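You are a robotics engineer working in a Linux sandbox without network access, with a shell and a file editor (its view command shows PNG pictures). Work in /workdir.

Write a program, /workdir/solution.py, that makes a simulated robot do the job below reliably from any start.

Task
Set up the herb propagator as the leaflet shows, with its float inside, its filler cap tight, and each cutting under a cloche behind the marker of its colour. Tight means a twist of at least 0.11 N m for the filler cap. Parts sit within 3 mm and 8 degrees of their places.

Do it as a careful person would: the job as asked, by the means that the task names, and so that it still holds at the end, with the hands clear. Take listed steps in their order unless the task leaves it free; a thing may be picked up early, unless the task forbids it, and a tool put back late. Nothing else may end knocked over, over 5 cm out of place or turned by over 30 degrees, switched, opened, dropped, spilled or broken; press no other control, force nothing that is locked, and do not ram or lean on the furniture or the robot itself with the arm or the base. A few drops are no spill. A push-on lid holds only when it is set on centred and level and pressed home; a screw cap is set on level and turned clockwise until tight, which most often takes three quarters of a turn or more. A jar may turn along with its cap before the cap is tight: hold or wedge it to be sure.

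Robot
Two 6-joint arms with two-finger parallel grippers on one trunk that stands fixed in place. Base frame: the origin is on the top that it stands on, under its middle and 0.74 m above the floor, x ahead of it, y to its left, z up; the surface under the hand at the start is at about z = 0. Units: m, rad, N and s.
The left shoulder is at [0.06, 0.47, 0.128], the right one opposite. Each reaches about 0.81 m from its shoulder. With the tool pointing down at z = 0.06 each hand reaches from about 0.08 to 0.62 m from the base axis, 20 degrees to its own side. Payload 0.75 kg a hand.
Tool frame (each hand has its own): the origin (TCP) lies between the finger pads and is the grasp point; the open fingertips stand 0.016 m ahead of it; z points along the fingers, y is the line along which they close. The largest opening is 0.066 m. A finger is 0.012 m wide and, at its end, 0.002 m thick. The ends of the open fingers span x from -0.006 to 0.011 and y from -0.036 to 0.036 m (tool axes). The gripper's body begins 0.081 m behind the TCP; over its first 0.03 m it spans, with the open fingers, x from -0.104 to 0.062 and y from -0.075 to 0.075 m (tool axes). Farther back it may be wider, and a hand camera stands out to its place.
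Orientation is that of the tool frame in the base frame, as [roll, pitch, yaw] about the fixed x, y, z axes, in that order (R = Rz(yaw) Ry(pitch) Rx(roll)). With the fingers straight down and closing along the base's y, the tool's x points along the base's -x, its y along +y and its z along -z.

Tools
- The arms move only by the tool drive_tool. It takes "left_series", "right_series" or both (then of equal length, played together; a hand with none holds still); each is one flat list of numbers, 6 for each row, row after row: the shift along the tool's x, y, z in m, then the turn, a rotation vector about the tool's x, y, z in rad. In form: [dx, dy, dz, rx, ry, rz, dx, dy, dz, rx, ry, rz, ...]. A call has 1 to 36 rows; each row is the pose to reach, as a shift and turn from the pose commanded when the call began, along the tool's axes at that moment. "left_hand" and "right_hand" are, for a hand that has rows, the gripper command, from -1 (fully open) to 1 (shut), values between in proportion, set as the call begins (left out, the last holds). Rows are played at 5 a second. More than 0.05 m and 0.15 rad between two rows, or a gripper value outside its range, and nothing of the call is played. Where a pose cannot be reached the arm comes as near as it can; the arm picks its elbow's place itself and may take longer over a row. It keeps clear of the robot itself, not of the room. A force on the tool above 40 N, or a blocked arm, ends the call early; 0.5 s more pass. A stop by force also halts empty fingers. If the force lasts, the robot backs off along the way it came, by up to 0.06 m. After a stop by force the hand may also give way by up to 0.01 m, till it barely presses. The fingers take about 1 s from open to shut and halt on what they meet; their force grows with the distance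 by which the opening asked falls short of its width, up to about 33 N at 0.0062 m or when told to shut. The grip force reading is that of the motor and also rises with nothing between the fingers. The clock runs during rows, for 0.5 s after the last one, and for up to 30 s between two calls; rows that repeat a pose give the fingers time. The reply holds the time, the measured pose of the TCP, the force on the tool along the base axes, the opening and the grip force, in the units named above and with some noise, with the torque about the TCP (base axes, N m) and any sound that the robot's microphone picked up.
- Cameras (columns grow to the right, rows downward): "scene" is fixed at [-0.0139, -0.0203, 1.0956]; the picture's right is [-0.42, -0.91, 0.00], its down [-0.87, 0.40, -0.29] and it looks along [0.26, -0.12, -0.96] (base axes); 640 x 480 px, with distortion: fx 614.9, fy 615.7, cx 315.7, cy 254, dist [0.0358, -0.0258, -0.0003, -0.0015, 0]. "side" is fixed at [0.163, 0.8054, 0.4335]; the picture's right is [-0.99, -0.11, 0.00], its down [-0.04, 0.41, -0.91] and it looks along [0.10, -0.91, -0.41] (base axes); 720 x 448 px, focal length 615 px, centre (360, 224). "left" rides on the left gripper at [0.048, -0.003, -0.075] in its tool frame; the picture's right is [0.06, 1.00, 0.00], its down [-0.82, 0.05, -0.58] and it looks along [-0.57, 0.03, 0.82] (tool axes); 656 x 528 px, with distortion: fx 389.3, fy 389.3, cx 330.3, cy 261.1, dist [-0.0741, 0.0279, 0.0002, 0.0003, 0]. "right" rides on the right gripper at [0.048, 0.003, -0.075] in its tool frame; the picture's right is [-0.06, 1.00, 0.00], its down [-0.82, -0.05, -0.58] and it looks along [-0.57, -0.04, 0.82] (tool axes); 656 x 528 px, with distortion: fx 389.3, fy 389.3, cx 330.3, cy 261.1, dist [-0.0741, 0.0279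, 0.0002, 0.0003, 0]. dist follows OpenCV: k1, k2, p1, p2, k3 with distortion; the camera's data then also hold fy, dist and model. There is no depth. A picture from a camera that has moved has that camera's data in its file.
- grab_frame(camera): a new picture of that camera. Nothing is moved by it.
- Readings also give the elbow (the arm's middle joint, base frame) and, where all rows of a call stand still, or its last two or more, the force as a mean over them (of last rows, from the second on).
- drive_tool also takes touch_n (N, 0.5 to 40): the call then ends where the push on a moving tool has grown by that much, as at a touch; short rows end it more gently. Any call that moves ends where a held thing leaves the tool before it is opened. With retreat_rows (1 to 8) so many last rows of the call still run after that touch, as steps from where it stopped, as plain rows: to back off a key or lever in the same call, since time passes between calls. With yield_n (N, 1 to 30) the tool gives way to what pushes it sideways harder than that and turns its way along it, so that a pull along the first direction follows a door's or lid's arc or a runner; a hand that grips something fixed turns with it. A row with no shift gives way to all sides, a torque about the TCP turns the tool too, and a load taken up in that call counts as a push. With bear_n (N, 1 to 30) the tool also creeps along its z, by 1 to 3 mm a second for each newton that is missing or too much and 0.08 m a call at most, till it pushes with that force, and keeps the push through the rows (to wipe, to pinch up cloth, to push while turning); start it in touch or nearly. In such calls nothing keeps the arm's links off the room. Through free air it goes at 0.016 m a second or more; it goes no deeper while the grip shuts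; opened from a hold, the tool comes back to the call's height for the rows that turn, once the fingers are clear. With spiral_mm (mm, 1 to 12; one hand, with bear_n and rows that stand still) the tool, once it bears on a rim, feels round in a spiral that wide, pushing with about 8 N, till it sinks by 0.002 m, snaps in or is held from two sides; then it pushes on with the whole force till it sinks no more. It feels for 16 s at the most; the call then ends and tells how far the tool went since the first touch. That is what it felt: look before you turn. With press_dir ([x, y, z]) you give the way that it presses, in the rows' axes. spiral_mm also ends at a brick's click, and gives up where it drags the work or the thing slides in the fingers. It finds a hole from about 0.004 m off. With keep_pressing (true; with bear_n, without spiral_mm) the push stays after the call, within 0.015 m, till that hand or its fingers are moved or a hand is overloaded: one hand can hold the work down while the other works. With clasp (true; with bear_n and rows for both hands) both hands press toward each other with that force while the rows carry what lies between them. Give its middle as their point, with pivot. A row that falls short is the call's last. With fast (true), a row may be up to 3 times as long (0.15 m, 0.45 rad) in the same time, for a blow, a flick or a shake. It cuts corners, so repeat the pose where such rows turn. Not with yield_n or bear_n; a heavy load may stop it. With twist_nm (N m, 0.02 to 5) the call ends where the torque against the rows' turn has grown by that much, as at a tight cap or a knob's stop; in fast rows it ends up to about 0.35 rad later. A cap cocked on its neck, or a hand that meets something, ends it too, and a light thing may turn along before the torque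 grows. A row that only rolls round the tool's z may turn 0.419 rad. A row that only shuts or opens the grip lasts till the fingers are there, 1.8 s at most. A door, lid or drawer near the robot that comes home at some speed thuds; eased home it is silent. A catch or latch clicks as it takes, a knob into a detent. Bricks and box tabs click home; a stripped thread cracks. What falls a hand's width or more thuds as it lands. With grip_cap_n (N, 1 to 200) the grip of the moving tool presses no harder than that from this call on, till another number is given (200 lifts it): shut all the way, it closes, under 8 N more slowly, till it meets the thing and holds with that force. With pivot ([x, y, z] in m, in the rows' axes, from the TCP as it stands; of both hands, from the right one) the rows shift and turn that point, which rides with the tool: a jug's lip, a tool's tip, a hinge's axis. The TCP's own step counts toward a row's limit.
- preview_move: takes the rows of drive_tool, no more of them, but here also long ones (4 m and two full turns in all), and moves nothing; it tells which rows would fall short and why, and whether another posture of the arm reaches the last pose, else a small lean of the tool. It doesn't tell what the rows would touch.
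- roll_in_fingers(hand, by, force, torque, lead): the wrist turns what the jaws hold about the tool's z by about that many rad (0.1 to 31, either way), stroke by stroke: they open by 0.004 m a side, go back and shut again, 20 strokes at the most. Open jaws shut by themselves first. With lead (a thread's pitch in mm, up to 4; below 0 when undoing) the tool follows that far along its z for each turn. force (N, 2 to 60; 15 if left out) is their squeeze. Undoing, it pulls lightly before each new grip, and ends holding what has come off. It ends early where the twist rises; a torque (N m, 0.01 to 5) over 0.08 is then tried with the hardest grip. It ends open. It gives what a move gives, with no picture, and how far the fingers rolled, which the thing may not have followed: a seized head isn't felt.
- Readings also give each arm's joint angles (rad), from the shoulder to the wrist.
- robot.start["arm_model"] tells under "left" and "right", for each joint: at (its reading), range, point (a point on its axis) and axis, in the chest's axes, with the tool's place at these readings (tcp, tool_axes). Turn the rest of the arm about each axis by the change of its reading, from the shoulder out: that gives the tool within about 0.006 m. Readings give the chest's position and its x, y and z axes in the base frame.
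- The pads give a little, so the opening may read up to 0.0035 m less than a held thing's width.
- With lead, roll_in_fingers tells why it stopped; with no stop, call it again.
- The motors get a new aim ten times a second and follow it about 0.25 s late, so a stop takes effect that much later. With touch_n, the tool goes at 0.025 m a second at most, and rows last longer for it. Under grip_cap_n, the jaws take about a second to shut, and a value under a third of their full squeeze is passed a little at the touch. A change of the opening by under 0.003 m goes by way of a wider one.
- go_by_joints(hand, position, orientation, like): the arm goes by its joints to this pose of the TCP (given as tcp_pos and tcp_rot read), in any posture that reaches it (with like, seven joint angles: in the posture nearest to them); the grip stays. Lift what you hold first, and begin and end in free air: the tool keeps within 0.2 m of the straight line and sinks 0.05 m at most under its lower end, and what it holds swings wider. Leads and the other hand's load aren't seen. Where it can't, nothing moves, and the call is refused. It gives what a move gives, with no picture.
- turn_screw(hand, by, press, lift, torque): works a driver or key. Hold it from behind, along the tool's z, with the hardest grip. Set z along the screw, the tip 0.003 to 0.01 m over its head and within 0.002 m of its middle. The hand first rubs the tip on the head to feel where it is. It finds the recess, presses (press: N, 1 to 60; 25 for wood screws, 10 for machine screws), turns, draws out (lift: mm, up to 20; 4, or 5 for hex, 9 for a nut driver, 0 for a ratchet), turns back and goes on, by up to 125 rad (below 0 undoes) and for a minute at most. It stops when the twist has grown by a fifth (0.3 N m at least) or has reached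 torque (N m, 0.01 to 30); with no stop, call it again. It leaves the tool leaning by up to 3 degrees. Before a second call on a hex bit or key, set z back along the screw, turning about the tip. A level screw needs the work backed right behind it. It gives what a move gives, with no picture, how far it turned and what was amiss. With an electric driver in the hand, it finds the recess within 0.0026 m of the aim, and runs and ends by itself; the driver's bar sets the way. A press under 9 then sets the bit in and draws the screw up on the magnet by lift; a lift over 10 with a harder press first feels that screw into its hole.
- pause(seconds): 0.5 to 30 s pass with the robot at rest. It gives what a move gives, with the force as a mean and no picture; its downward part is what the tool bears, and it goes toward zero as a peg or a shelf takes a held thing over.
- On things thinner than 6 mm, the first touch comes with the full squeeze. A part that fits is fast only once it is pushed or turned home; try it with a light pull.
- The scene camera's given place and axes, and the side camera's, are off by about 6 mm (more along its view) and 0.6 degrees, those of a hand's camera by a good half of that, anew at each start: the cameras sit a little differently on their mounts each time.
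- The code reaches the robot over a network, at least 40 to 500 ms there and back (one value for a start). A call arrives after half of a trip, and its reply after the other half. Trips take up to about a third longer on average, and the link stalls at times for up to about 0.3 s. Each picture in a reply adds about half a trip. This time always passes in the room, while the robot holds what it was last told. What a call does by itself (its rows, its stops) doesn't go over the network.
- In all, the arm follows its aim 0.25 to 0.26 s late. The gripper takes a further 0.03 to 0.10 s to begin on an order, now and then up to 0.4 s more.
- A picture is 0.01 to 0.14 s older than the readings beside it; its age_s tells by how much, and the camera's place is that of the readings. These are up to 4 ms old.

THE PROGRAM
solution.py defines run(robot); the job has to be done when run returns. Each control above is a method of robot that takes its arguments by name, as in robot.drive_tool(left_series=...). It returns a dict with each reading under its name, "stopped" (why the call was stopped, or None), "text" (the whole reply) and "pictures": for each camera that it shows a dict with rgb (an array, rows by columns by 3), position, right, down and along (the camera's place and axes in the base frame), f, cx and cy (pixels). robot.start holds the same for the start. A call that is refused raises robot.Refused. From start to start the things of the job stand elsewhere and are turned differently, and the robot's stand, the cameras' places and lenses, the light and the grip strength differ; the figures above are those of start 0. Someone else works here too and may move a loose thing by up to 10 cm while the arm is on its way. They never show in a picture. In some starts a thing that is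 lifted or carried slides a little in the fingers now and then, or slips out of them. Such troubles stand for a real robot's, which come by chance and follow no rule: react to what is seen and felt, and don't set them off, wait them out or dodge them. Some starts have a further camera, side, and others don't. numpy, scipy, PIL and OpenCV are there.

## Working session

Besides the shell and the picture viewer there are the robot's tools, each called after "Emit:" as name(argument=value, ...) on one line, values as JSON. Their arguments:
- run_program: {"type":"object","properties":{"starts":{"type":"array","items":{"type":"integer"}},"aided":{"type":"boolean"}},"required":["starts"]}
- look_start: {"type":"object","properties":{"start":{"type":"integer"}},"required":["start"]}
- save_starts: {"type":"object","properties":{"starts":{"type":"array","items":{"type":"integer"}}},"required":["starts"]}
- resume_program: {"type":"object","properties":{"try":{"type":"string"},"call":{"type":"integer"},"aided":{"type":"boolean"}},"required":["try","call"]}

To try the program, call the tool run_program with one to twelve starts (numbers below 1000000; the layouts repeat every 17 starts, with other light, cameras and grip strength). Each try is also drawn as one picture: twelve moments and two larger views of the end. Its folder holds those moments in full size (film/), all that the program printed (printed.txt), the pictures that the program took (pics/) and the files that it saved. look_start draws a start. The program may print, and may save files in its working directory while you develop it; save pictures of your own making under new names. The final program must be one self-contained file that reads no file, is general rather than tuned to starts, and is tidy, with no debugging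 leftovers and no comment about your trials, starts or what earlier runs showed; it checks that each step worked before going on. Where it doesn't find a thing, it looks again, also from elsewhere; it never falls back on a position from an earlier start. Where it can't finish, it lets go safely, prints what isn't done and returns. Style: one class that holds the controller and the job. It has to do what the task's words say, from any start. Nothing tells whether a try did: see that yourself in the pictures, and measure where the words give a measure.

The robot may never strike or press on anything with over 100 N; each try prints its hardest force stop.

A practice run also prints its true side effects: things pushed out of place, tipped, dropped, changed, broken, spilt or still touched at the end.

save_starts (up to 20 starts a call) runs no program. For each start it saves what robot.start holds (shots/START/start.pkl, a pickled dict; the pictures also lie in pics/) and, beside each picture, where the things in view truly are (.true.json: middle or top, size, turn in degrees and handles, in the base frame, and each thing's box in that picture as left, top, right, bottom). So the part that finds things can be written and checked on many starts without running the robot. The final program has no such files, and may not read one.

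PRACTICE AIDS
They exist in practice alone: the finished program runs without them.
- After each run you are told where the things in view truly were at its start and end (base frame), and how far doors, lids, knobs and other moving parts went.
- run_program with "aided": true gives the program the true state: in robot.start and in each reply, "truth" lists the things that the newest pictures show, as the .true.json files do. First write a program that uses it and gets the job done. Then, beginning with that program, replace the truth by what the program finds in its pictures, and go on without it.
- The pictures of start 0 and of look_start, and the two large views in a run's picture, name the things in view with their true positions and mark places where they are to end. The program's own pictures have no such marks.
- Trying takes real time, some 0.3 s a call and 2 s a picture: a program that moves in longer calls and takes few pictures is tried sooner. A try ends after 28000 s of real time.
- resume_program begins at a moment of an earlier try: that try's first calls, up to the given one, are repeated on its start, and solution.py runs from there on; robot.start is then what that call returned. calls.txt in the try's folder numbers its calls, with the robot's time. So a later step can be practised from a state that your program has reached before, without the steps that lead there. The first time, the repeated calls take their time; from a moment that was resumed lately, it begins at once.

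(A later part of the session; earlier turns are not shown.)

```bash
cd /workdir && ls && ls src dev runs && cat src/a_geometry.py
```

```text
dev
pics
runs
shots
solution.py
src
start0
tmp
dev:
__pycache__
base0.py
geo.py
kin.py
m1.py
m10.py
m2.py
m3.py
m4.py
m5.py
m6.py
m7.py
m8.py
m9.py
mont.py
rp.py
util.py

runs:
002_start1
003_start0
004_start0
004_start6
005_start0
006_start0
006_start5
006_start9
007_start0

src:
a_geometry.py
b_models.py
c_vision.py
"""Sets up the herb propagator: float, deck, filler cap, net pots, cuttings, cloches, markers.

Every part has a shape model whose outline is fitted to the pictures. One Kalman filter keeps the
parts' poses together with the errors of the arms and cameras, so each look also calibrates the
robot. Grasps and paths are planned against these models, and each part is measured in its place
before the next one is fetched. Shapes are given in millimetres, all else in metres and radians.
"""
import itertools
from types import SimpleNamespace as Record

import cv2
import numpy as np
from scipy.spatial import ConvexHull, cKDTree
from scipy.spatial.transform import Rotation

MM = 0.001
DEG = np.pi / 180
X, Y, Z = np.eye(3)
norm = np.linalg.norm


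# ---------------------------------------------------------------- poses

def shift(x=0.0, y=0.0, z=0.0):
    pose = np.eye(4)
    pose[:3, 3] = x, y, z
    return pose


def turn(axis, angle):
    i, j = {"x": (1, 2), "y": (2, 0), "z": (0, 1)}[axis]
    pose = np.eye(4)
    pose[i, i] = pose[j, j] = np.cos(angle)
    pose[j, i] = np.sin(angle)
    pose[i, j] = -pose[j, i]
    return pose


def invert(pose):
    result = np.eye(4)
    result[:3, :3] = pose[:3, :3].T
    result[:3, 3] = -pose[:3, 3] @ pose[:3, :3]
    return result


def carry(pose, points):
    return points @ pose[:3, :3].T + pose[:3, 3]


def from_twist(twist):
    pose = shift(*twist[:3])
    pose[:3, :3] = cv2.Rodrigues(np.array(twist[3:], float))[0]
    return pose


def between(first, second):
    """The shift and rotation vector that lead from one pose to another, in the first one's axes."""
    step = invert(first) @ second
    return np.r_[step[:3, 3], Rotation.from_matrix(step[:3, :3]).as_rotvec()]


def adjoint(pose):
    result = np.kron(np.eye(2), pose[:3, :3])
    result[:3, 3:] = np.cross(pose[:3, 3], pose[:3, :3].T).T
    return result


def unit(vectors):
    return vectors / np.maximum(norm(vectors, axis=-1, keepdims=True), 1e-12)


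def angle_between(first, second):
    return np.arccos(np.clip(unit(first) @ unit(second), -1, 1))


def ramp(value, zero, one):
    return np.clip((value - zero) / (one - zero), 0, 1)


# ---------------------------------------------------------------- arm

UPPER_ARM, FOREARM, HAND_LENGTH, ELBOW_CRANK = 0.30585, 0.3, 0.1997, 0.19595
JOINT_LOW = np.array([-2.9, -1.7, 0.42, -2.9, 0.3, -2.95])
JOINT_HIGH = np.array([2.9, 1.17, 3.0, 2.9, 2.15, 2.95])
FULL_OPENING = 0.066
FINGERTIP = 16


def shoulder(side):
    return np.array([0.06, 0.47 * side, 0.128])


def arm_frames(side, joints):
    """Poses of the elbow, the wrist and the tool."""
    waist = shift(*shoulder(side)) @ turn("z", -side * joints[0])
    elbow = waist @ turn("y", joints[1] + ELBOW_CRANK) @ shift(z=UPPER_ARM)
    wrist = elbow @ turn("y", joints[2] - ELBOW_CRANK) @ shift(z=FOREARM)
    hand = wrist @ turn("z", -side * joints[3]) @ turn("y", joints[4]) @ turn("z", -side * joints[5])
    return elbow, wrist, hand @ shift(z=HAND_LENGTH)


def forward(side, joints):
    return arm_frames(side, joints)[2]


def inverse(side, tool):
    """Joint angles for a tool pose; out of reach, those of the stretched arm."""
    wrist = tool[:3, 3] - tool[:3, 2] * HAND_LENGTH - shoulder(side)
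    heading = np.arctan2(wrist[1], wrist[0])
    cosine = (wrist @ wrist - UPPER_ARM ** 2 - FOREARM ** 2) / (2 * UPPER_ARM * FOREARM)
    bend = np.arccos(max(-1.0, min(1.0, cosine)))
    lean = (np.arctan2(np.hypot(*wrist[:2]), wrist[2])
            - np.arctan2(FOREARM * np.sin(bend), UPPER_ARM + FOREARM * np.cos(bend)))
    rest = (turn("z", heading) @ turn("y", lean + bend))[:3, :3].T @ tool[:3, :3]
    return np.array([-side * heading, lean - ELBOW_CRANK, bend + ELBOW_CRANK,
                     -side * np.arctan2(rest[1, 2], rest[0, 2]), np.arccos(min(1.0, rest[2, 2])),
                     -side * np.arctan2(rest[2, 1], -rest[2, 0])])


def joint_room(joints):
    """How far the joints are from the nearest limit; negative beyond it."""
    return min((joints - JOINT_LOW).min(), (JOINT_HIGH - joints).min())


def servo_lead(joints, change):
    """What to add to a joint command against sag and friction when the joints are to move so."""
    elbow = 3.09 * np.sin(joints[1] + joints[2])
    upper = 5.83 * np.sin(joints[1] + ELBOW_CRANK) + elbow
    sag = np.array([0, 2.9 * upper, 2.6 * elbow, 0, 0, 0]) * 1e-3
    friction = np.array([3.2, 4 + 1.5 * abs(upper), 8.5, 3.5, 4.5, 3.5]) * 1e-3
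    return np.clip(change * [3, 5, 5, 1, 1, 1], -friction, friction) - sag


# ---------------------------------------------------------------- solids

def ring(centre, radius, count):
    """Points on a level circle and their tangents."""
    angles = (np.arange(count) + 0.5) * 2 * np.pi / count
    spokes = np.c_[np.cos(angles), np.sin(angles), np.zeros(count)]
    return centre + radius * spokes, np.cross(Z, spokes)


def stroke(start, end, pitch):
    """Points on a straight edge and their tangents."""
    count = int(norm(end - start) / pitch + 0.2)
    parts = (np.arange(count)[:, None] + 0.5) / max(count, 1)
    return start + (end - start) * parts, np.tile(unit(end - start), (count, 1))


def joined(curves):
    return tuple(np.vstack(column) for column in zip(*curves))


def wedge(corners, paint, pitch=3, bores=()):
    """A convex solid with eight corners, ordered like those of a box, and upright bores (x, y, r)."""
    corners, pitch = np.array(corners, float) * MM, pitch * MM
    bores = np.reshape(bores, (-1, 3)) * MM
    edges = [stroke(corners[i], corners[i | bit], pitch) for i in range(8) for bit in (1, 2, 4) if not i & bit]
    edges += [ring(np.array([x, y, corners[:, 2].max()]), r, int(8 + r / MM)) for x, y, r in bores]
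    counts = [int(norm(corners[bit] - corners[0]) / max(pitch, 4 * MM)) + 2 for bit in (4, 2, 1)]
    grid = np.array(list(itertools.product(*[np.linspace(0, 1, count) for count in counts])))
    grid = grid[(grid % 1 == 0).any(1)]
    skin = np.abs(grid[:, None] - list(itertools.product((1, 0), repeat=3))).prod(2) @ corners
    planes = np.unique(ConvexHull(corners).equations.round(9), axis=0)
    return Record(paint=paint, edges=joined(edges), skin=skin, hull=corners,
                  planes=planes, bores=bores, profile=None)


def block(xs, ys, zs, paint, pitch=3, bores=()):
    return wedge(list(itertools.product(xs, ys, zs)), paint, pitch, bores)


def lathe(profile, paint, pitch=3, at=(0, 0)):
    """A surface of revolution about an upright axis, from (radius, height) pairs."""
    profile, pitch, axis = np.array(profile, float) * MM, pitch * MM, np.r_[at, 0] * MM
    edges = joined([ring(axis + z * Z, r, int(2 * np.pi * r / pitch) + 3) for r, z in profile if r > 0])
    dense = np.vstack([np.linspace(a, b, int(norm(b - a) / (1.5 * pitch)) + 2)
                       for a, b in zip(profile, profile[1:])])
    skin = np.vstack([ring(axis + z * Z, r, int(5 * r / pitch) + 1)[0] for r, z in np.unique(dense, axis=0)])
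    return Record(paint=paint, edges=edges, skin=skin, hull=edges[0], profile=profile, axis=axis, pitch=pitch)


def contour(solid, eye):
    """Points and tangents of all the lines at which a solid may show an edge to the eye."""
    if solid.profile is None:
        return solid.edges
    curves = [solid.edges]
    eye = eye - solid.axis
    bearing, away = np.arctan2(eye[1], eye[0]), max(np.hypot(*eye[:2]), 1e-6)
    for (r0, z0), (r1, z1) in zip(solid.profile, solid.profile[1:]):
        cosine = (r0 + (r1 - r0) * (eye[2] - z0) / (z1 - z0)) / away if z0 != z1 else 1
        if abs(cosine) < 1:
            for angle in (bearing + np.arccos(cosine), bearing - np.arccos(cosine)):
                spoke = np.array([np.cos(angle), np.sin(angle), 0])
                ends = solid.axis + r0 * spoke + z0 * Z, solid.axis + r1 * spoke + z1 * Z
                curves.append(stroke(*ends, solid.pitch))
    return joined(curves)


def depth_to(solid, eye, rays):
    """How far each ray from the eye runs before it meets the solid."""
    with np.errstate(all="ignore"):
        if solid.profile is None:
            slope = rays @ solid.planes[:, :3].T
            cut = -(solid.planes[:, :3] @ eye + solid.planes[:, 3]) / slope
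            enter, leave = np.where(slope < 0, cut, 0).max(1), np.where(slope >= 0, cut, 9).min(1)
            met = enter < leave
            for x, y, r in solid.bores:
                met &= np.maximum(*[norm(eye[:2] + rays[:, :2] * t[:, None] - (x, y), axis=1)
                                    for t in (enter, leave)]) > r
            return np.where(met, enter, np.inf)
        eye = eye - solid.axis
        depth = np.full(len(rays), np.inf)
        square, mixed, away = (rays[:, :2] ** 2).sum(1), rays[:, :2] @ eye[:2], eye[:2] @ eye[:2]
        for (r0, z0), (r1, z1) in zip(solid.profile, solid.profile[1:]):
            if z0 == z1:
                t = (z0 - eye[2]) / rays[:, 2]
                r = np.sqrt(away + 2 * mixed * t + square * t * t)
                depth = np.where((t > 0) & (t < depth) & ((r - r0) * (r - r1) <= 0), t, depth)
                continue
            flare = (r1 - r0) / (z1 - z0)
            r = r0 + flare * (eye[2] - z0)
            a, b = square - (flare * rays[:, 2]) ** 2, mixed - r * flare * rays[:, 2]
            root = np.sqrt(b * b - a * (away - r * r))
            for t in ((-b - root) / a, (-b + root) / a):
                z = eye[2] + t * rays[:, 2]
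                depth = np.where((t > 0) & (t < depth) & ((z - z0) * (z - z1) <= 0), t, depth)
        return depth


def shape_of(solids):
    skin = np.vstack([solid.skin for solid in solids])
    middle = (skin.min(0) + skin.max(0)) / 2
    return Record(solids=solids, skin=skin, middle=middle, radius=norm(skin - middle, axis=1).max())


def cast(bodies, spots):
    """Depth and paint that a camera sees at the spots (x/z, y/z); bodies are (shape, pose) pairs."""
    rays = np.c_[spots, np.ones(len(spots))]
    directions = unit(rays)
    depth, paint = np.full(len(rays), np.inf), np.full(len(rays), "", "U6")
    for shape, pose in bodies:
        middle = carry(pose, shape.middle)
        near = np.flatnonzero(middle @ middle - (directions @ middle) ** 2 < shape.radius ** 2 * 1.02)
        if not len(near):
            continue
        eye, local = invert(pose)[:3, 3], rays[near] @ pose[:3, :3]
        for solid in shape.solids:
            found = depth_to(solid, eye, local)
            first = found < depth[near]
            depth[near[first]], paint[near[first]] = found[first], solid.paint
    return depth, paint
```

```bash
cd /workdir && cat src/b_models.py
```

```text
# ---------------------------------------------------------------- the kit, the hand and the room

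STATIONS = {"red": -75, "blue": 0, "yellow": 75}
POT_ROW, MARKER_ROW, NECK, WELL = 19, -40, (-37.5, -34), (37.5, -30)


def grip(at, width, bite, top, floor, closing=None, cost=0.0):
    """A place to pinch a part.

    The fingertips reach `bite` beyond the point `at`. A leaning hand holds higher, up to `top`, to
    keep its tips above `floor`. `closing` is the bearing of the line along which the fingers
    close, or None where the part is round.
    """
    return Record(at=at, width=width * MM, bite=bite, top=top, floor=floor, closing=closing, cost=cost)


def part(kind, solids, paints, rests, grips=(), colour=None, round_=True, entry=0):
    """A part, with its origin under its middle.

    `paints` weighs the colours by which it is found, the first being the main one. `rests` holds
    the ways it may lie, as (rotation, height over the table, spread of its tilt). `entry` is how
    far above its place it first meets the parts that are there already.
    """
    shape = shape_of(solids)
    poses = []
    for rotation, height, wobble in rests:
        centred = rotation @ shift(*-shape.middle)
        poses.append((shift(z=height * MM - carry(centred, shape.skin)[:, 2].min()) @ centred, wobble))
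    return Record(kind=kind, name=f"{colour} {kind}" if colour else kind, colour=colour, shape=shape,
                  paints=paints, rests=poses, grips=grips, round=round_, entry=entry * MM)


def tipped(degrees, height=4, wobble=0.03):
    return turn("y", degrees * DEG), height, wobble


def make_trough():
    walls = [block((-118, 118), ys, (2, 60.5), "green", 7) for ys in ((-59, -54), (54, 59))]
    walls += [block(xs, (-59, 59), (2, 60.5), "green", 7) for xs in ((-118, -113), (113, 118))]
    inside = [block((-116, 116), (-57, 57), (3, 5), "green", 60),
              lathe([(18.2, 27.3), (15.2, 27.3)], "bright", 5, WELL)]
    return part("trough", walls + inside, {"green": 1}, [tipped(0, 2, 0.001)], round_=False)


def make_deck():
    bores = [(x, POT_ROW, 21) for x in STATIONS.values()] + [(*WELL, 5.9)]
    solids = [block((-118, 118), (-59, 59), (-0.01, 0), "white", 6, bores),
              lathe([(11, 0), (11, 20), (7.9, 20)], "white", 3, NECK),
              lathe([(7.9, 20), (0, 20)], "plain", 9, NECK)]
    solids += [block((x - 9.6, x + 9.6), (MARKER_ROW - 5.6, MARKER_ROW + 5.6), (0, 15.8), colour)
               for colour, x in STATIONS.items()]
    grips = [grip((0, MARKER_ROW, 10), 11.2, 7, 13, 2, 90),
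             grip((0, MARKER_ROW, 10), 19.2, 7, 13, 2, 0, cost=0.6),
             grip((*NECK, 12), 22, 9, 16, 2, 42, cost=0.9)]
    return part("deck", solids, {"white": 0.6, "red": 0.2, "yellow": 0.2}, [tipped(0, 24, 0.08)], grips,
                round_=False, entry=24)


def make_float():
    solids = [lathe([(4, 18.5), (4, 79.6), (0, 79.6)], "orange", 2),
              lathe([(0, 18.5), (14, 18.5)], "bright"), lathe([(0, 0), (14, 0), (14, 18.4)], "")]
    return part("float", solids, {"orange": 1}, [tipped(0, 6), tipped(95, 4, 0.1)],
                [grip((0, 0, 72), 8, 8, 75, 60)], entry=23)


def make_cap():
    solids = [lathe([(0, 0.5), (15.2, 0.5), (15.2, 13.5), (0, 13.5)], "black", 2.5)]
    return part("cap", solids, {"black": 1}, [tipped(0, 6), tipped(90)],
                [grip((0, 0, 9), 30, 6, 12, 2.5)], entry=6)


def make_pot():
    solids = [lathe([(0, 0.3), (16, 0.3), (20.5, 36.3), (24.5, 36.3), (24.5, 47.6), (0, 47.6)], "black")]
    grips = [grip((0, 0, 43.5), 49, 6, 45.5, 37), grip((0, 0, 42), 49, 9, 45.5, 35, cost=0.1)]
    return part("pot", solids, {"black": 1}, [tipped(0), tipped(77, 4, 0.04), tipped(180)], grips, entry=36)


def make_cutting(colour):
    solids = [lathe([(0, 14.4), (19.4, 14.4), (19.4, 35.6), (0, 35.6)], colour),
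              lathe([(0, 0), (1.8, 0), (1.8, 14.4)], "leaf"),
              lathe([(4, 35.6), (5, 46), (14, 55), (13, 66), (0, 74)], "leaf")]
    grips = [grip((0, 0, 31.5), 39, 5, 33.5, 25.5)]
    return part("cutting", solids, {colour: 0.75, "leaf": 0.25},
                [tipped(0, 10, 0.05), tipped(100, 2, 0.12), tipped(38, 4, 0.1)], grips, colour, entry=25)


def make_cloche():
    solids = [lathe([(28.9, 0), (28.9, 59), (26.7, 66.5), (16, 73), (0, 73)], "glass", 4),
              lathe([(7.9, 73), (7.9, 86), (0, 86)], "white")]
    return part("cloche", solids, {"glass": 0.85, "white": 0.15}, [tipped(0, 6, 0.02), tipped(90, 4, 0.06)],
                [grip((0, 0, 81), 16, 6, 84, 74.5)], entry=62)


def make_marker(colour):
    solids = [block((-19, 19), (-1.6, 1.6), (28.5, 51.8), colour, 2),
              block((-6.1, 6.1), (-1.6, 1.6), (0, 28.5), colour, 3)]
    grips = [grip((0, 0, 44), 4, 9, 46, 28, 90), grip((0, 0, 43), 38, 8, 46, 28, 0, cost=0.3),
             grip((0, 0, 41), 38, 0.5, 41, 28, 0, cost=1.5)]
    return part("marker", solids, {colour: 1}, [tipped(0, 8), (turn("x", 90 * DEG), 4, 0.08)], grips, colour,
                round_=False, entry=16)


def make_leaflet():
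    sheet = [(x + back, y, z) for back in (0, 3) for y in (-210, 210) for x, z in ((0, 2), (148, 258))]
    return part("leaflet", [wedge(sheet, "glass", 12)], {"glass": 1}, [tipped(0, 2, 0.01)], round_=False)


def make_kit():
    kit = [make_leaflet(), make_trough(), make_deck(), make_float()]
    kit += [make(colour) for make in (make_cutting, make_marker) for colour in STATIONS]
    return kit + [make() for make in (make_pot, make_cloche) for _ in STATIONS] + [make_cap()]


def finger_solids(half_opening, sign, paint="black"):
    tip = [(-16, 3.9, -25), (-1.7, 0, 15.3), (-20, 20, -25), (-1.7, 2.7, 15.3),
           (19, 3.9, -25), (8, 0, 15.3), (16.3, 20, -25), (8, 2.7, 15.3)]
    root = [(-28, 4, -75), (-24, 3.9, -25), (-28, 28, -75), (-24, 24, -25),
            (30, 4, -75), (26, 3.9, -25), (30, 28, -75), (26, 26, -25)]
    return [wedge([(x, sign * (y + half_opening / MM), z) for x, y, z in corners], colour, pitch)
            for corners, colour, pitch in ((tip, paint, 2), (root, "blind", 12))]


FINGER = finger_solids(0, 1)
HAND_BODY = [block((-36, 32), (-78, 78), (-98, -73), "blind", 15),
             block((30, 64), (-14, 14), (-93, -71), "blind", 15),
             block((-108, -30), (-27, 27), (-138, -98), "blind", 15),
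             block((-38, 34), (-40, 40), (-230, -98), "blind", 15)]
HAND = shape_of(HAND_BODY)
LINK = shape_of([block((-35, 35), (-40, 40), (-300, 20), "blind", 20)])
ROBOT_FEET = [shape_of([lathe([(110, 0), (110, 22), (65, 22), (65, 165), (0, 165)], "blind", 12, (60, y)),
                        block((-125, 0), (y - 55, y + 55), (0, 70), "blind", 20)]) for y in (470, -470)]
MAST = shape_of([lathe([(52, 0), (52, 30), (35, 80), (0, 80)], "blind", 10),
                 wedge([(x + back, y, z) for x in (-25, 25) for y in (-25, 25)
                        for back, z in ((0, 60), (-150, 500))], "blind", 15)])
SILL = shape_of([block((660, 700), (-800, 800), (60, 130), "blind", 25)])
FIXTURES = ROBOT_FEET + [MAST, SILL]
TRAY = shape_of([lathe([(15, 8), (15, 24), (0, 24)], "", 4, (x, 90)) for x in (-80, 0, 80)]
                + [block((x - 10, x + 10), (-6, 6), (8, 24), "blind", 4) for x in (-75, 0, 75)])
TRAY_BOARD = block((-135, 135), (-50, 230), (0, 8), "", 25)
```

```bash
cd /workdir && cat src/c_vision.py
```

```text
# ---------------------------------------------------------------- pictures

def likeness(rgb, paint):
    """How much each pixel looks like a paint rather than like the wooden table."""
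    r, g, b = np.moveaxis(rgb, -1, 0)
    top = np.maximum(np.maximum(r, g), b) + 8
    if paint == "white":
        low = np.minimum(np.minimum(r, g), b)
        return low / 255 * ramp(low / top, 0.35, 0.8)
    if paint == "glass":
        return ramp((r - b) / top, 0.55, 0.05) * ramp(top, 35, 80) * ramp((g - r) / top, 0.22, 0.1)
    if paint == "black":
        return ramp(np.log(top), 5.4, 3.9) * ramp((r - b) / top, 0.55, 0.12) * ramp((g - r) / top, 0.25, 0.08)
    if paint == "red":
        return ramp((r - g) / top, 0.28, 0.55) * ramp((g - b) / top, 0.28, 0.14)
    if paint == "blue":
        return ramp((b - r) / top, 0.1, 0.4) * ramp((b - g) / top, 0.0, 0.12)
    if paint == "yellow":
        return ramp((2 * g - b - r) / top, 0.1, 0.35) * ramp((g - r) / top, 0.08, 0.01)
    if paint == "orange":
        return ramp((r - b) / top, 0.45, 0.75) * ramp((g - b) / top, 0.1, 0.2) * ramp((r - g) / top, 0.1, 0.4)
    if paint == "green":
        return ramp((g - r) / top, -0.06, 0.14) * ramp((b - g) / top, 0.12, 0.02)
    if paint == "leaf":
        return ramp((g - r) / top, -0.06, 0.06) * ramp((g - b) / top, 0.05, 0.2)
    if paint == "bright":
        return np.log(top) / 1.5
    return np.zeros_like(r)


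def view_of(picture):
    axes = Rotation.from_matrix(np.c_[picture["right"], picture["down"], picture["along"]])
    return Record(rgb=cv2.GaussianBlur(np.asarray(picture["rgb"], np.float32), (0, 0), 0.7), maps={},
                  size=np.array(np.shape(picture["rgb"])[1::-1]), f=picture["f"],
                  focal=np.array([picture["f"], picture.get("fy", picture["f"])]),
                  centre=np.array([picture["cx"], picture["cy"]]) - 0.5,
                  lens=picture.get("dist", np.zeros(5)),
                  pose=from_twist(np.r_[picture["position"], axes.as_rotvec()]))


def paint_map(view, paint):
    if paint not in view.maps:
        view.maps[paint] = likeness(view.rgb, paint).astype(np.float32)
    return view.maps[paint]


def spots_of(points):
    return points[..., :2] / np.maximum(points[..., 2:], 1e-3)


def pixels(view, spots):
    x, y = spots[..., 0], spots[..., 1]
    k1, k2, p1, p2, k3 = view.lens
    square = np.minimum(x * x + y * y, 2.0)
    gain = 1 + square * (k1 + square * (k2 + square * k3))
    skew = np.clip(2 * (p1 * y + p2 * x), -0.1, 0.1)
    bent = np.stack([x * (gain + skew) + p2 * square, y * (gain + skew) + p1 * square], -1)
    return bent * view.focal + view.centre


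def sample(image, at):
    return cv2.remap(image, at.astype(np.float32), None, cv2.INTER_LINEAR, borderMode=cv2.BORDER_REPLICATE)


def in_frame(view, at, margin=3):
    return ((at > margin) & (at < view.size - 1 - margin)).all(-1)


def uncovered(view, bodies, paints):
    """A picture that is 0 where the bodies' solids of these paints show, and 1 elsewhere."""
    mask = np.ones(view.size[::-1], np.uint8)
    for shape, pose in bodies:
        for solid in (solid for solid in shape.solids if solid.paint in paints):
            points = carry(pose, solid.skin)
            points = points[points[:, 2] > 0.01]
            if len(points) > 3:
                cv2.fillConvexPoly(mask, cv2.convexHull(pixels(view, spots_of(points)).astype(np.int32)), 0)
    mask[[0, -1]] = mask[:, [0, -1]] = 0
    return cv2.erode(mask, np.ones((5, 5), np.uint8)).astype(np.float32)


def visible_edges(view, shape, pose, others):
    """The points of a shape's contour at which the picture should change from one paint to another."""
    points, tangents = joined([contour(solid, invert(pose)[:3, 3]) for solid in shape.solids])
    seen, tangents = carry(pose, points), tangents @ pose[:3, :3].T
    spots = spots_of(seen)
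    along = tangents[:, :2] - spots * tangents[:, 2:]
    normals = unit(along[:, ::-1] * [1, -1])

    def sides(bodies, chosen):
        nudge = normals[chosen] * 0.2 / view.f
        found = cast(bodies, np.r_[spots[chosen] - nudge, spots[chosen] + nudge])
        return [column.reshape(2, -1) for column in found]

    def shows(chosen, depth, paint):
        return ((paint[0] != paint[1]) & ~np.isin(paint, ("blind", "leaf")).any(0)
                & (depth.min(0) > seen[chosen, 2] - 4 * MM))

    chosen = np.flatnonzero((seen[:, 2] > 0.02) & (norm(along, axis=1) > 0.25))
    depth, paint = sides([(shape, pose)], chosen)
    keep = shows(chosen, depth, paint)
    whole = max(keep.sum(), 1)
    keep &= in_frame(view, pixels(view, spots[chosen]))
    chosen, depth, paint = chosen[keep], depth[:, keep], paint[:, keep]
    other_depth, other_paint = sides(others, chosen)
    other_paint[(other_paint == "blind") & (other_depth > seen[chosen, 2] + 0.02)] = ""
    depth, paint = np.minimum(depth, other_depth), np.where(other_depth < depth, other_paint, paint)
    keep = shows(chosen, depth, paint)
    chosen = chosen[keep]
    return Record(points=points[chosen], spots=spots[chosen], normals=normals[chosen], paints=paint[:, keep],
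                  exposed=len(chosen) / whole)


def find_edges(view, edges, reach):
    """How many pixels along its normal each edge shows in the picture, and whether it does."""
    steps = np.arange(-reach - 3.0, reach + 4)
    at = pixels(view, edges.spots[:, None] + edges.normals[:, None] * steps[:, None] / view.f)
    fitting = np.zeros(at.shape[:2])
    for paint in set(edges.paints.ravel()) - {""}:
        sign = (edges.paints[0] == paint) * 1.0 - (edges.paints[1] == paint)
        fitting += sign[:, None] * sample(paint_map(view, paint), at)
    contrast = (fitting[:, :-6] + fitting[:, 1:-5] - fitting[:, 5:-1] - fitting[:, 6:]) / 2
    colours = sample(view.rgb, at)
    slope = norm(colours[:, 3:-1] - colours[:, 1:-3], axis=2)
    before, here, after, steps = slope[:, :-2], slope[:, 1:-1], slope[:, 2:], steps[3:-3]
    score = np.minimum(contrast, 0.6) * np.sqrt(np.minimum(here, 60))
    score *= (here >= before) & (here > after) & (here > 4) & (contrast > 0.06)
    score *= np.exp(-0.5 * (steps / (0.7 * reach + 0.5)) ** 2)
    best = np.arange(len(score)), score.argmax(1)
    bend = np.minimum(before[best] - 2 * here[best] + after[best], -1e-6)
    return steps[best[1]] + 0.5 * (before[best] - after[best]) / bend, score[best] > 0


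def fit_outline(view, shape, expected, spread, others, reach, guess=None):
    """Moves a shape, expected at a pose before the camera, until its edges lie on the picture's.

    Returns None if too little of it is in sight.
    """
    pose, prior = expected if guess is None else guess, np.linalg.inv(spread)
    for span in [span for span in (24, 16, 10, 6, 4) if span <= reach] + [3, 3]:
        edges = visible_edges(view, shape, pose, others)
        if len(edges.points) < 12:
            return None
        offset, found = find_edges(view, edges, span)
        target = (edges.spots * edges.normals).sum(1) + offset / view.f
        for scale in np.array([2, 2, 1, 1]) * max(span / 5, 0.7):
            seen = carry(pose, edges.points)
            level = (spots_of(seen) * edges.normals).sum(1)
            miss = (target - level) * view.f
            pull = (np.c_[edges.normals, -level] / seen[:, 2:] * view.f) @ pose[:3, :3]
            slopes = np.c_[pull, np.cross(edges.points, pull)]
            weight = found / (1 + (miss / scale) ** 2) ** 2 / (2 * scale) ** 2
            information = slopes.T @ (slopes * weight[:, None])
            push = slopes.T @ (weight * miss) - prior @ between(expected, pose)
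            pose = pose @ from_twist(np.linalg.solve(information + prior, push))
    change = between(expected, pose)
    matched = found & (np.abs(miss) < max(1.2, 0.5 * MM * view.f / seen[:, 2].mean()))
    return Record(pose=pose, information=information, evidence=(information + prior) @ change, edges=edges,
                  surprise=change @ prior @ change, matched=matched, share=matched.mean())


def fit_noise(view, fit):
    """The covariance that blur, glare and flaws of the model leave in a fitted pose."""
    middle = fit.edges.points.mean(0)
    sight = middle - invert(fit.pose)[:3, 3]
    size = 2 * norm(fit.edges.points - middle, axis=1).mean()
    flaw = (0.3 * norm(sight) / view.f + 0.15 * MM) / fit.share ** 2
    noise = np.diag(np.repeat([flaw, flaw / size + 0.001], 3) ** 2)
    noise[:3, :3] += np.outer(sight, sight) * (flaw / size) ** 2
    lever = adjoint(shift(*middle))
    return lever @ noise @ lever.T


def match_silhouettes(view, thing, poses, free, slack):
    """Slides the thing's silhouette over the picture by up to `slack`, for poses that share a line of sight.

    Returns, for each pose, how well the silhouette fits at best and the spot where its middle then is.
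    """
    middle = carry(poses[0], thing.shape.middle)
    half = 30 if thing.kind in ("deck", "marker", "float") else 16
    pitch = 1.15 * thing.shape.radius * norm(middle) / middle[2] ** 2 / half
    play = int(slack / middle[2] / pitch) + 1
    steps = np.arange(-half - play, half + play + 1) * pitch
    grid = np.stack(np.meshgrid(steps, steps), -1) + spots_of(middle)
    at = pixels(view, grid)
    clear = sample(free, at) > 0.5
    if not clear.any():
        return []
    patches = {}
    for paint in thing.paints:
        patch = sample(paint_map(view, paint), at)
        patch[~clear] = np.median(patch[clear])
        patches[paint] = cv2.GaussianBlur(patch, (0, 0), 0.8)
    results = []
    for pose in poses:
        drawn = cast([(thing.shape, pose)], grid[play:-play, play:-play].reshape(-1, 2))[1]
        score = np.zeros((2 * play + 1, 2 * play + 1), np.float32)
        for paint, weight in thing.paints.items():
            stencil = (drawn == paint).reshape(2 * half + 1, -1).astype(np.float32)
            if stencil.any() and patches[paint].max() > 0.05:
                stencil = cv2.GaussianBlur(stencil, (0, 0), 0.8)
                score += weight * cv2.matchTemplate(patches[paint], stencil, cv2.TM_CCOEFF_NORMED)
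        row, column = np.unravel_index(score.argmax(), score.shape)
        results.append((score[row, column], grid[row + half, column + half]))
    return results


def likely_spots(view, camera, thing, free, around, extent):
    """The spots of the picture at which the thing's main paint gathers, within a square on the table."""
    pitch, height = 4 * MM, carry(thing.rests[0][0], thing.shape.middle)[2]
    xs, ys = np.meshgrid(np.arange(-0.06, 0.72, pitch), np.arange(-0.72, 0.72, pitch), indexing="ij")
    seen = carry(invert(camera), np.stack([xs, ys, np.full(xs.shape, height)], -1))
    spots = spots_of(seen)
    at = pixels(view, spots)
    clear = sample(free, at) * (seen[..., 2] > 0.05).astype(np.float32)
    paint = sample(paint_map(view, next(iter(thing.paints))), at) * clear
    size = (0.15 if thing.kind in ("marker", "float") else 0.3) * thing.shape.radius / pitch
    window = (2 * int(4 * size) + 1,) * 2
    ground = cv2.blur(paint, window) / np.maximum(cv2.blur(clear, window), 1e-3)
    heat = cv2.GaussianBlur(paint - ground * clear, (0, 0), size)
    heat[np.maximum(np.abs(xs - around[0]), np.abs(ys - around[1])) > extent] = 0
    found, least = [], max(0.05, 0.3 * heat.max())
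    while len(found) < 6 and heat.max() > least:
        peak = np.unravel_index(heat.argmax(), heat.shape)
        found.append(spots[peak])
        heat[np.hypot(xs - xs[peak], ys - ys[peak]) < thing.shape.radius] = 0
    return found


def on_level(camera, spot, height):
    """Where the line of sight through a spot reaches a height."""
    ray = camera[:3, :3] @ np.r_[spot, 1]
    return camera[:3, 3] + ray * (height - camera[2, 3]) / min(ray[2], -0.05)
```

```bash
cd /workdir && cat dev/util.py dev/mont.py dev/base0.py solution.py; ls shots/0 shots/0/pics; python3 -c "
import json
d=json.load(open('shots/0/pics/000_scene.true.json'))
for x in (d if isinstance(d,list) else d.values()): print(x)
" | cut -c1-420
```

```text
import sys,pickle,cv2,numpy as np,glob
sys.path.insert(0,'/workdir/dev')
from kin import *
from mont import mont
np.set_printoptions(precision=4,suppress=True,linewidth=170)
def frames(run):
    L=pickle.load(open(f'/workdir/runs/{run}/log.pkl','rb')); out=[]; last=None
    for e in L:
        r=e['r']
        if 'left_tcp_pos' in r: last=r
        if e['name']=='grab_frame':
            c=e['kw']['camera']; out.append(dict(cam=c,pic=r['pictures'][c],r=last,truth=r.get('truth'),cmd=e['cmd']))
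    return out
def bgr(f): return f['pic']['rgb'][:,:,::-1].copy()
import cv2, numpy as np, sys
def mont(ims, cols, out, scale=1.0):
    ims=[cv2.imread(i) if isinstance(i,str) else i for i in ims]
    h=max(i.shape[0] for i in ims); w=max(i.shape[1] for i in ims)
    rows=(len(ims)+cols-1)//cols
    M=np.zeros((rows*h,cols*w,3),np.uint8)
    for k,i in enumerate(ims):
        M[(k//cols)*h:(k//cols)*h+i.shape[0],(k%cols)*w:(k%cols)*w+i.shape[1]]=i
    if scale!=1: M=cv2.resize(M,None,fx=scale,fy=scale,interpolation=cv2.INTER_AREA if scale<1 else cv2.INTER_CUBIC)
    cv2.imwrite(out,M)
if __name__=='__main__':
    mont(sys.argv[4:],int(sys.argv[2]),sys.argv[1],float(sys.argv[3]))
import numpy as np, pickle, time, os, sys
from scipy.spatial.transform import Rotation as Rot
def down(yaw=0, tilt=0, roll=0):
    R0=np.diag([-1.,1,-1])
    return Rot.from_euler('z',yaw,degrees=True).as_matrix()@R0@Rot.from_euler('y',tilt,degrees=True).as_matrix()@Rot.from_euler('x',roll,degrees=True).as_matrix()
class B:
    def __init__(s,robot):
        s.r=robot; s.last=robot.start; s.cmd={}; s.log=[]
        for h in('left','right'): s.sync(h)
        s.rec('start',{},robot.start)
    def rec(s,name,kw,r):
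        s.log.append(dict(name=name,kw=kw,r=r,cmd={h:(p.copy(),R.copy()) for h,(p,R) in s.cmd.items()}))
    def pose(s,h):
        return np.array(s.last[h+'_tcp_pos']),Rot.from_euler('xyz',s.last[h+'_tcp_rot']).as_matrix()
    def sync(s,h): s.cmd[h]=s.pose(h)
    def call(s,name,**kw):
        t=time.time()
        r=getattr(s.r,name)(**kw)
        if 'left_tcp_pos' in r: s.last=r
        s.rec(name,kw,r)
        return r
    def move(s,h,p,R=None,grip=None,step=0.04,hold=0,**kw):
        p=np.array(p,float)
        while True:
            p0,R0=s.cmd[h]
            if R is None: R=R0
            d=R0.T@(p-p0); w=Rot.from_matrix(R0.T@R).as_rotvec()
            n=max(1,int(np.ceil(max(np.linalg.norm(d)/step,np.linalg.norm(w)/0.13))))
            m=min(n,36-hold)
            rows=[np.r_[d,w]*(i+1)/n for i in range(m)]
            rows+=[rows[-1]]*hold
            a={h+'_series':[float(x) for x in np.ravel(rows)]}
            if grip is not None: a[h+'_hand']=grip
            s.cmd[h]=(p0+R0@rows[-1][:3],R0@Rot.from_rotvec(rows[-1][3:]).as_matrix())
            r=s.call('drive_tool',**a,**kw)
            if r['stopped']:
                print('STOP',r['stopped']); s.sync(h); return r
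            if m==n: return r
    def grab(s,c):
        return s.call('grab_frame',camera=c)
    def save(s):
        pickle.dump(s.log,open('log.pkl','wb'))
sys.path.insert(0,'/workdir/dev')
from kin import *
def lookat(h,target,dist,yaw,tilt,row=150,roll=0):
    R=down(yaw,tilt,roll)
    a=np.radians(35)+np.arctan((row-261)/389.)
    d=R@np.array([-np.sin(a),0,np.cos(a)])
    c=np.array(target)-d*dist
    return c-R@np.array([0.048,0,-0.075]),R
def ok(h,p,R):
    q=ik(h,TT(R,p))
    return q is not None and q[2]>0.35 and q[1]<1.2 and q[4]<2.17 and abs(q[5])<3.0 and abs(q[3])<2.8 and q[4]>0.3
def jmove(b,h,p,R,grip=None,hold=2):
    if not ok(h,p,R): print('skip',h,np.round(p,3)); return False
    q0=ik(h,TT(b.cmd[h][1],b.cmd[h][0])); q1=ik(h,TT(R,p))
    Ts=[fk(h,q0+(q1-q0)*t) for t in np.linspace(0,1,21)]
    e=np.array([lg(inv(x)@y) for x,y in zip(Ts,Ts[1:])])
    n=int(np.ceil(20*max(np.linalg.norm(e[:,:3],axis=1).max()/0.04,np.linalg.norm(e[:,3:],axis=1).max()/0.13,1e-3)))
    path=[fk(h,q0+(q1-q0)*(i+1)/n) for i in range(n)]; path+=[path[-1]]*hold
    while path:
        T0=TT(b.cmd[h][1],b.cmd[h][0]); part,path=path[:36],path[36:]
        a={h+'_series':[float(x) for T in part for x in lg(inv(T0)@T)]}
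        if grip is not None: a[h+'_hand']=grip
        b.cmd[h]=(part[-1][:3,3],part[-1][:3,:3])
        r=b.call('drive_tool',**a)
        if r['stopped']: print('STOP',r['stopped']); b.sync(h); return False
    return True
import sys; sys.path.insert(0,'/workdir/dev')
from base0 import *
def run(robot):
    b=B(robot)
    for h in SIDE:
        p=[.3,.5*SIDE[h],.25]
        b.call('go_by_joints',hand=h,position=p,orientation=[np.pi,0,np.pi]); b.cmd[h]=(np.array(p),down(0))
    def see(h,t,dist,yaw,tilt,row=110):
        p,R=lookat(h,t,dist,yaw,tilt,row)
        if not ok(h,p,R): print('skip',t,yaw,tilt,ik(h,TT(R,p))); return
        c=b.cmd[h]
        if c[0][2]<.17: jmove(b,h,np.r_[c[0][:2],.17],c[1],hold=0)
        if p[2]<.17: jmove(b,h,np.r_[p[:2],.17],R,hold=0)
        jmove(b,h,p,R); b.grab(h); print(h,t,yaw,tilt,np.round(p,3))
    fl=(.231,.315,.045); cap=(.291,.317,.016); cl=(.225,.15,.055); dk=(.408,.3,.02)
    see('left',fl,.2,-100,-25); see('left',fl,.17,-60,-15); see('left',fl,.2,-150,-45)
    see('left',cap,.16,-110,-40); see('left',cap,.16,-90,0)
    see('left',cl,.22,-30,-40); see('left',cl,.2,-60,-10); see('left',cl,.2,-10,-45)
    see('left',(.408,.35,.02),.17,-90,-60); see('left',(.408,.35,.02),.17,-60,-62); see('left',(.37,.234,.04),.125,0,15); see('left',(.37,.27,.04),.14,-90,-40)
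    jmove(b,'left',[.3,.5,.25],down(0))
    pot=(.463,-.318,.032); ly=(.137,-.251,.021)
    see('right',pot,.16,90,-45); see('right',pot,.14,30,15); see('right',pot,.15,60,-15); see('right',pot,.18,80,-65)
    see('right',ly,.15,60,10); see('right',ly,.16,130,-25);see('right',ly,.16,10,-35)
    c=(.335,-.42,.045); lc=(.279,-.3,.026)
    see('right',c,.18,90,-55); see('right',c,.17,60,-10); see('right',lc,.18,40,10); see('right',(.335,-.26,.045),.2,130,-20)
    m=(.245,-.265,.035)
    see('right',m,.17,0,-35); see('right',m,.15,60,0); see('right',(.245,-.415,.035),.17,120,-45)
    w=(.31,-.045,.02)
    see('right',w,.2,60,0); see('right',w,.22,24,-30); see('right',(.263,-.07,.04),.25,110,-40)
    jmove(b,'right',[.3,-.3,.25],down(0))
    jmove(b,'left',[.25,.03,.2],down(0))
    for yaw,g in((0,-1),(-90,-1),(-90,0.5)):
        jmove(b,'left',[.25,.03,.2],down(yaw),grip=g); p,R=lookat('right',(.25,.03,.27),.3,90,-62,150); jmove(b,'right',p,R); b.grab('right')
    b.save()
shots/0:
pics
start.pkl

shots/0/pics:
000_left.json
000_left.png
000_left.true.json
000_right.json
000_right.png
000_right.true.json
000_scene.json
000_scene.png
000_scene.true.json
000_side.json
000_side.png
000_side.true.json
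0.0
[{'name': 'stoneware trough', 'centre': [0.263, -0.031, 0.031], 'size': [0.236, 0.118, 0.062], 'yaw': 24.0, 'tilt': 0, 'foot_top_z': [0.0, 0.062], 'box': [184, 213, 327, 350]}, {'name': 'level float', 'centre': [0.231, 0.315, 0.048], 'size': [0.028, 0.028, 0.08], 'yaw': -89.0, 'tilt': 0, 'foot_top_z': [0.008, 0.088], 'box': [61, 375, 88, 392]}, {'name': 'pot deck', 'centre': [0.408, 0.234, 0.034], 'size': [0.236, 0.1
```

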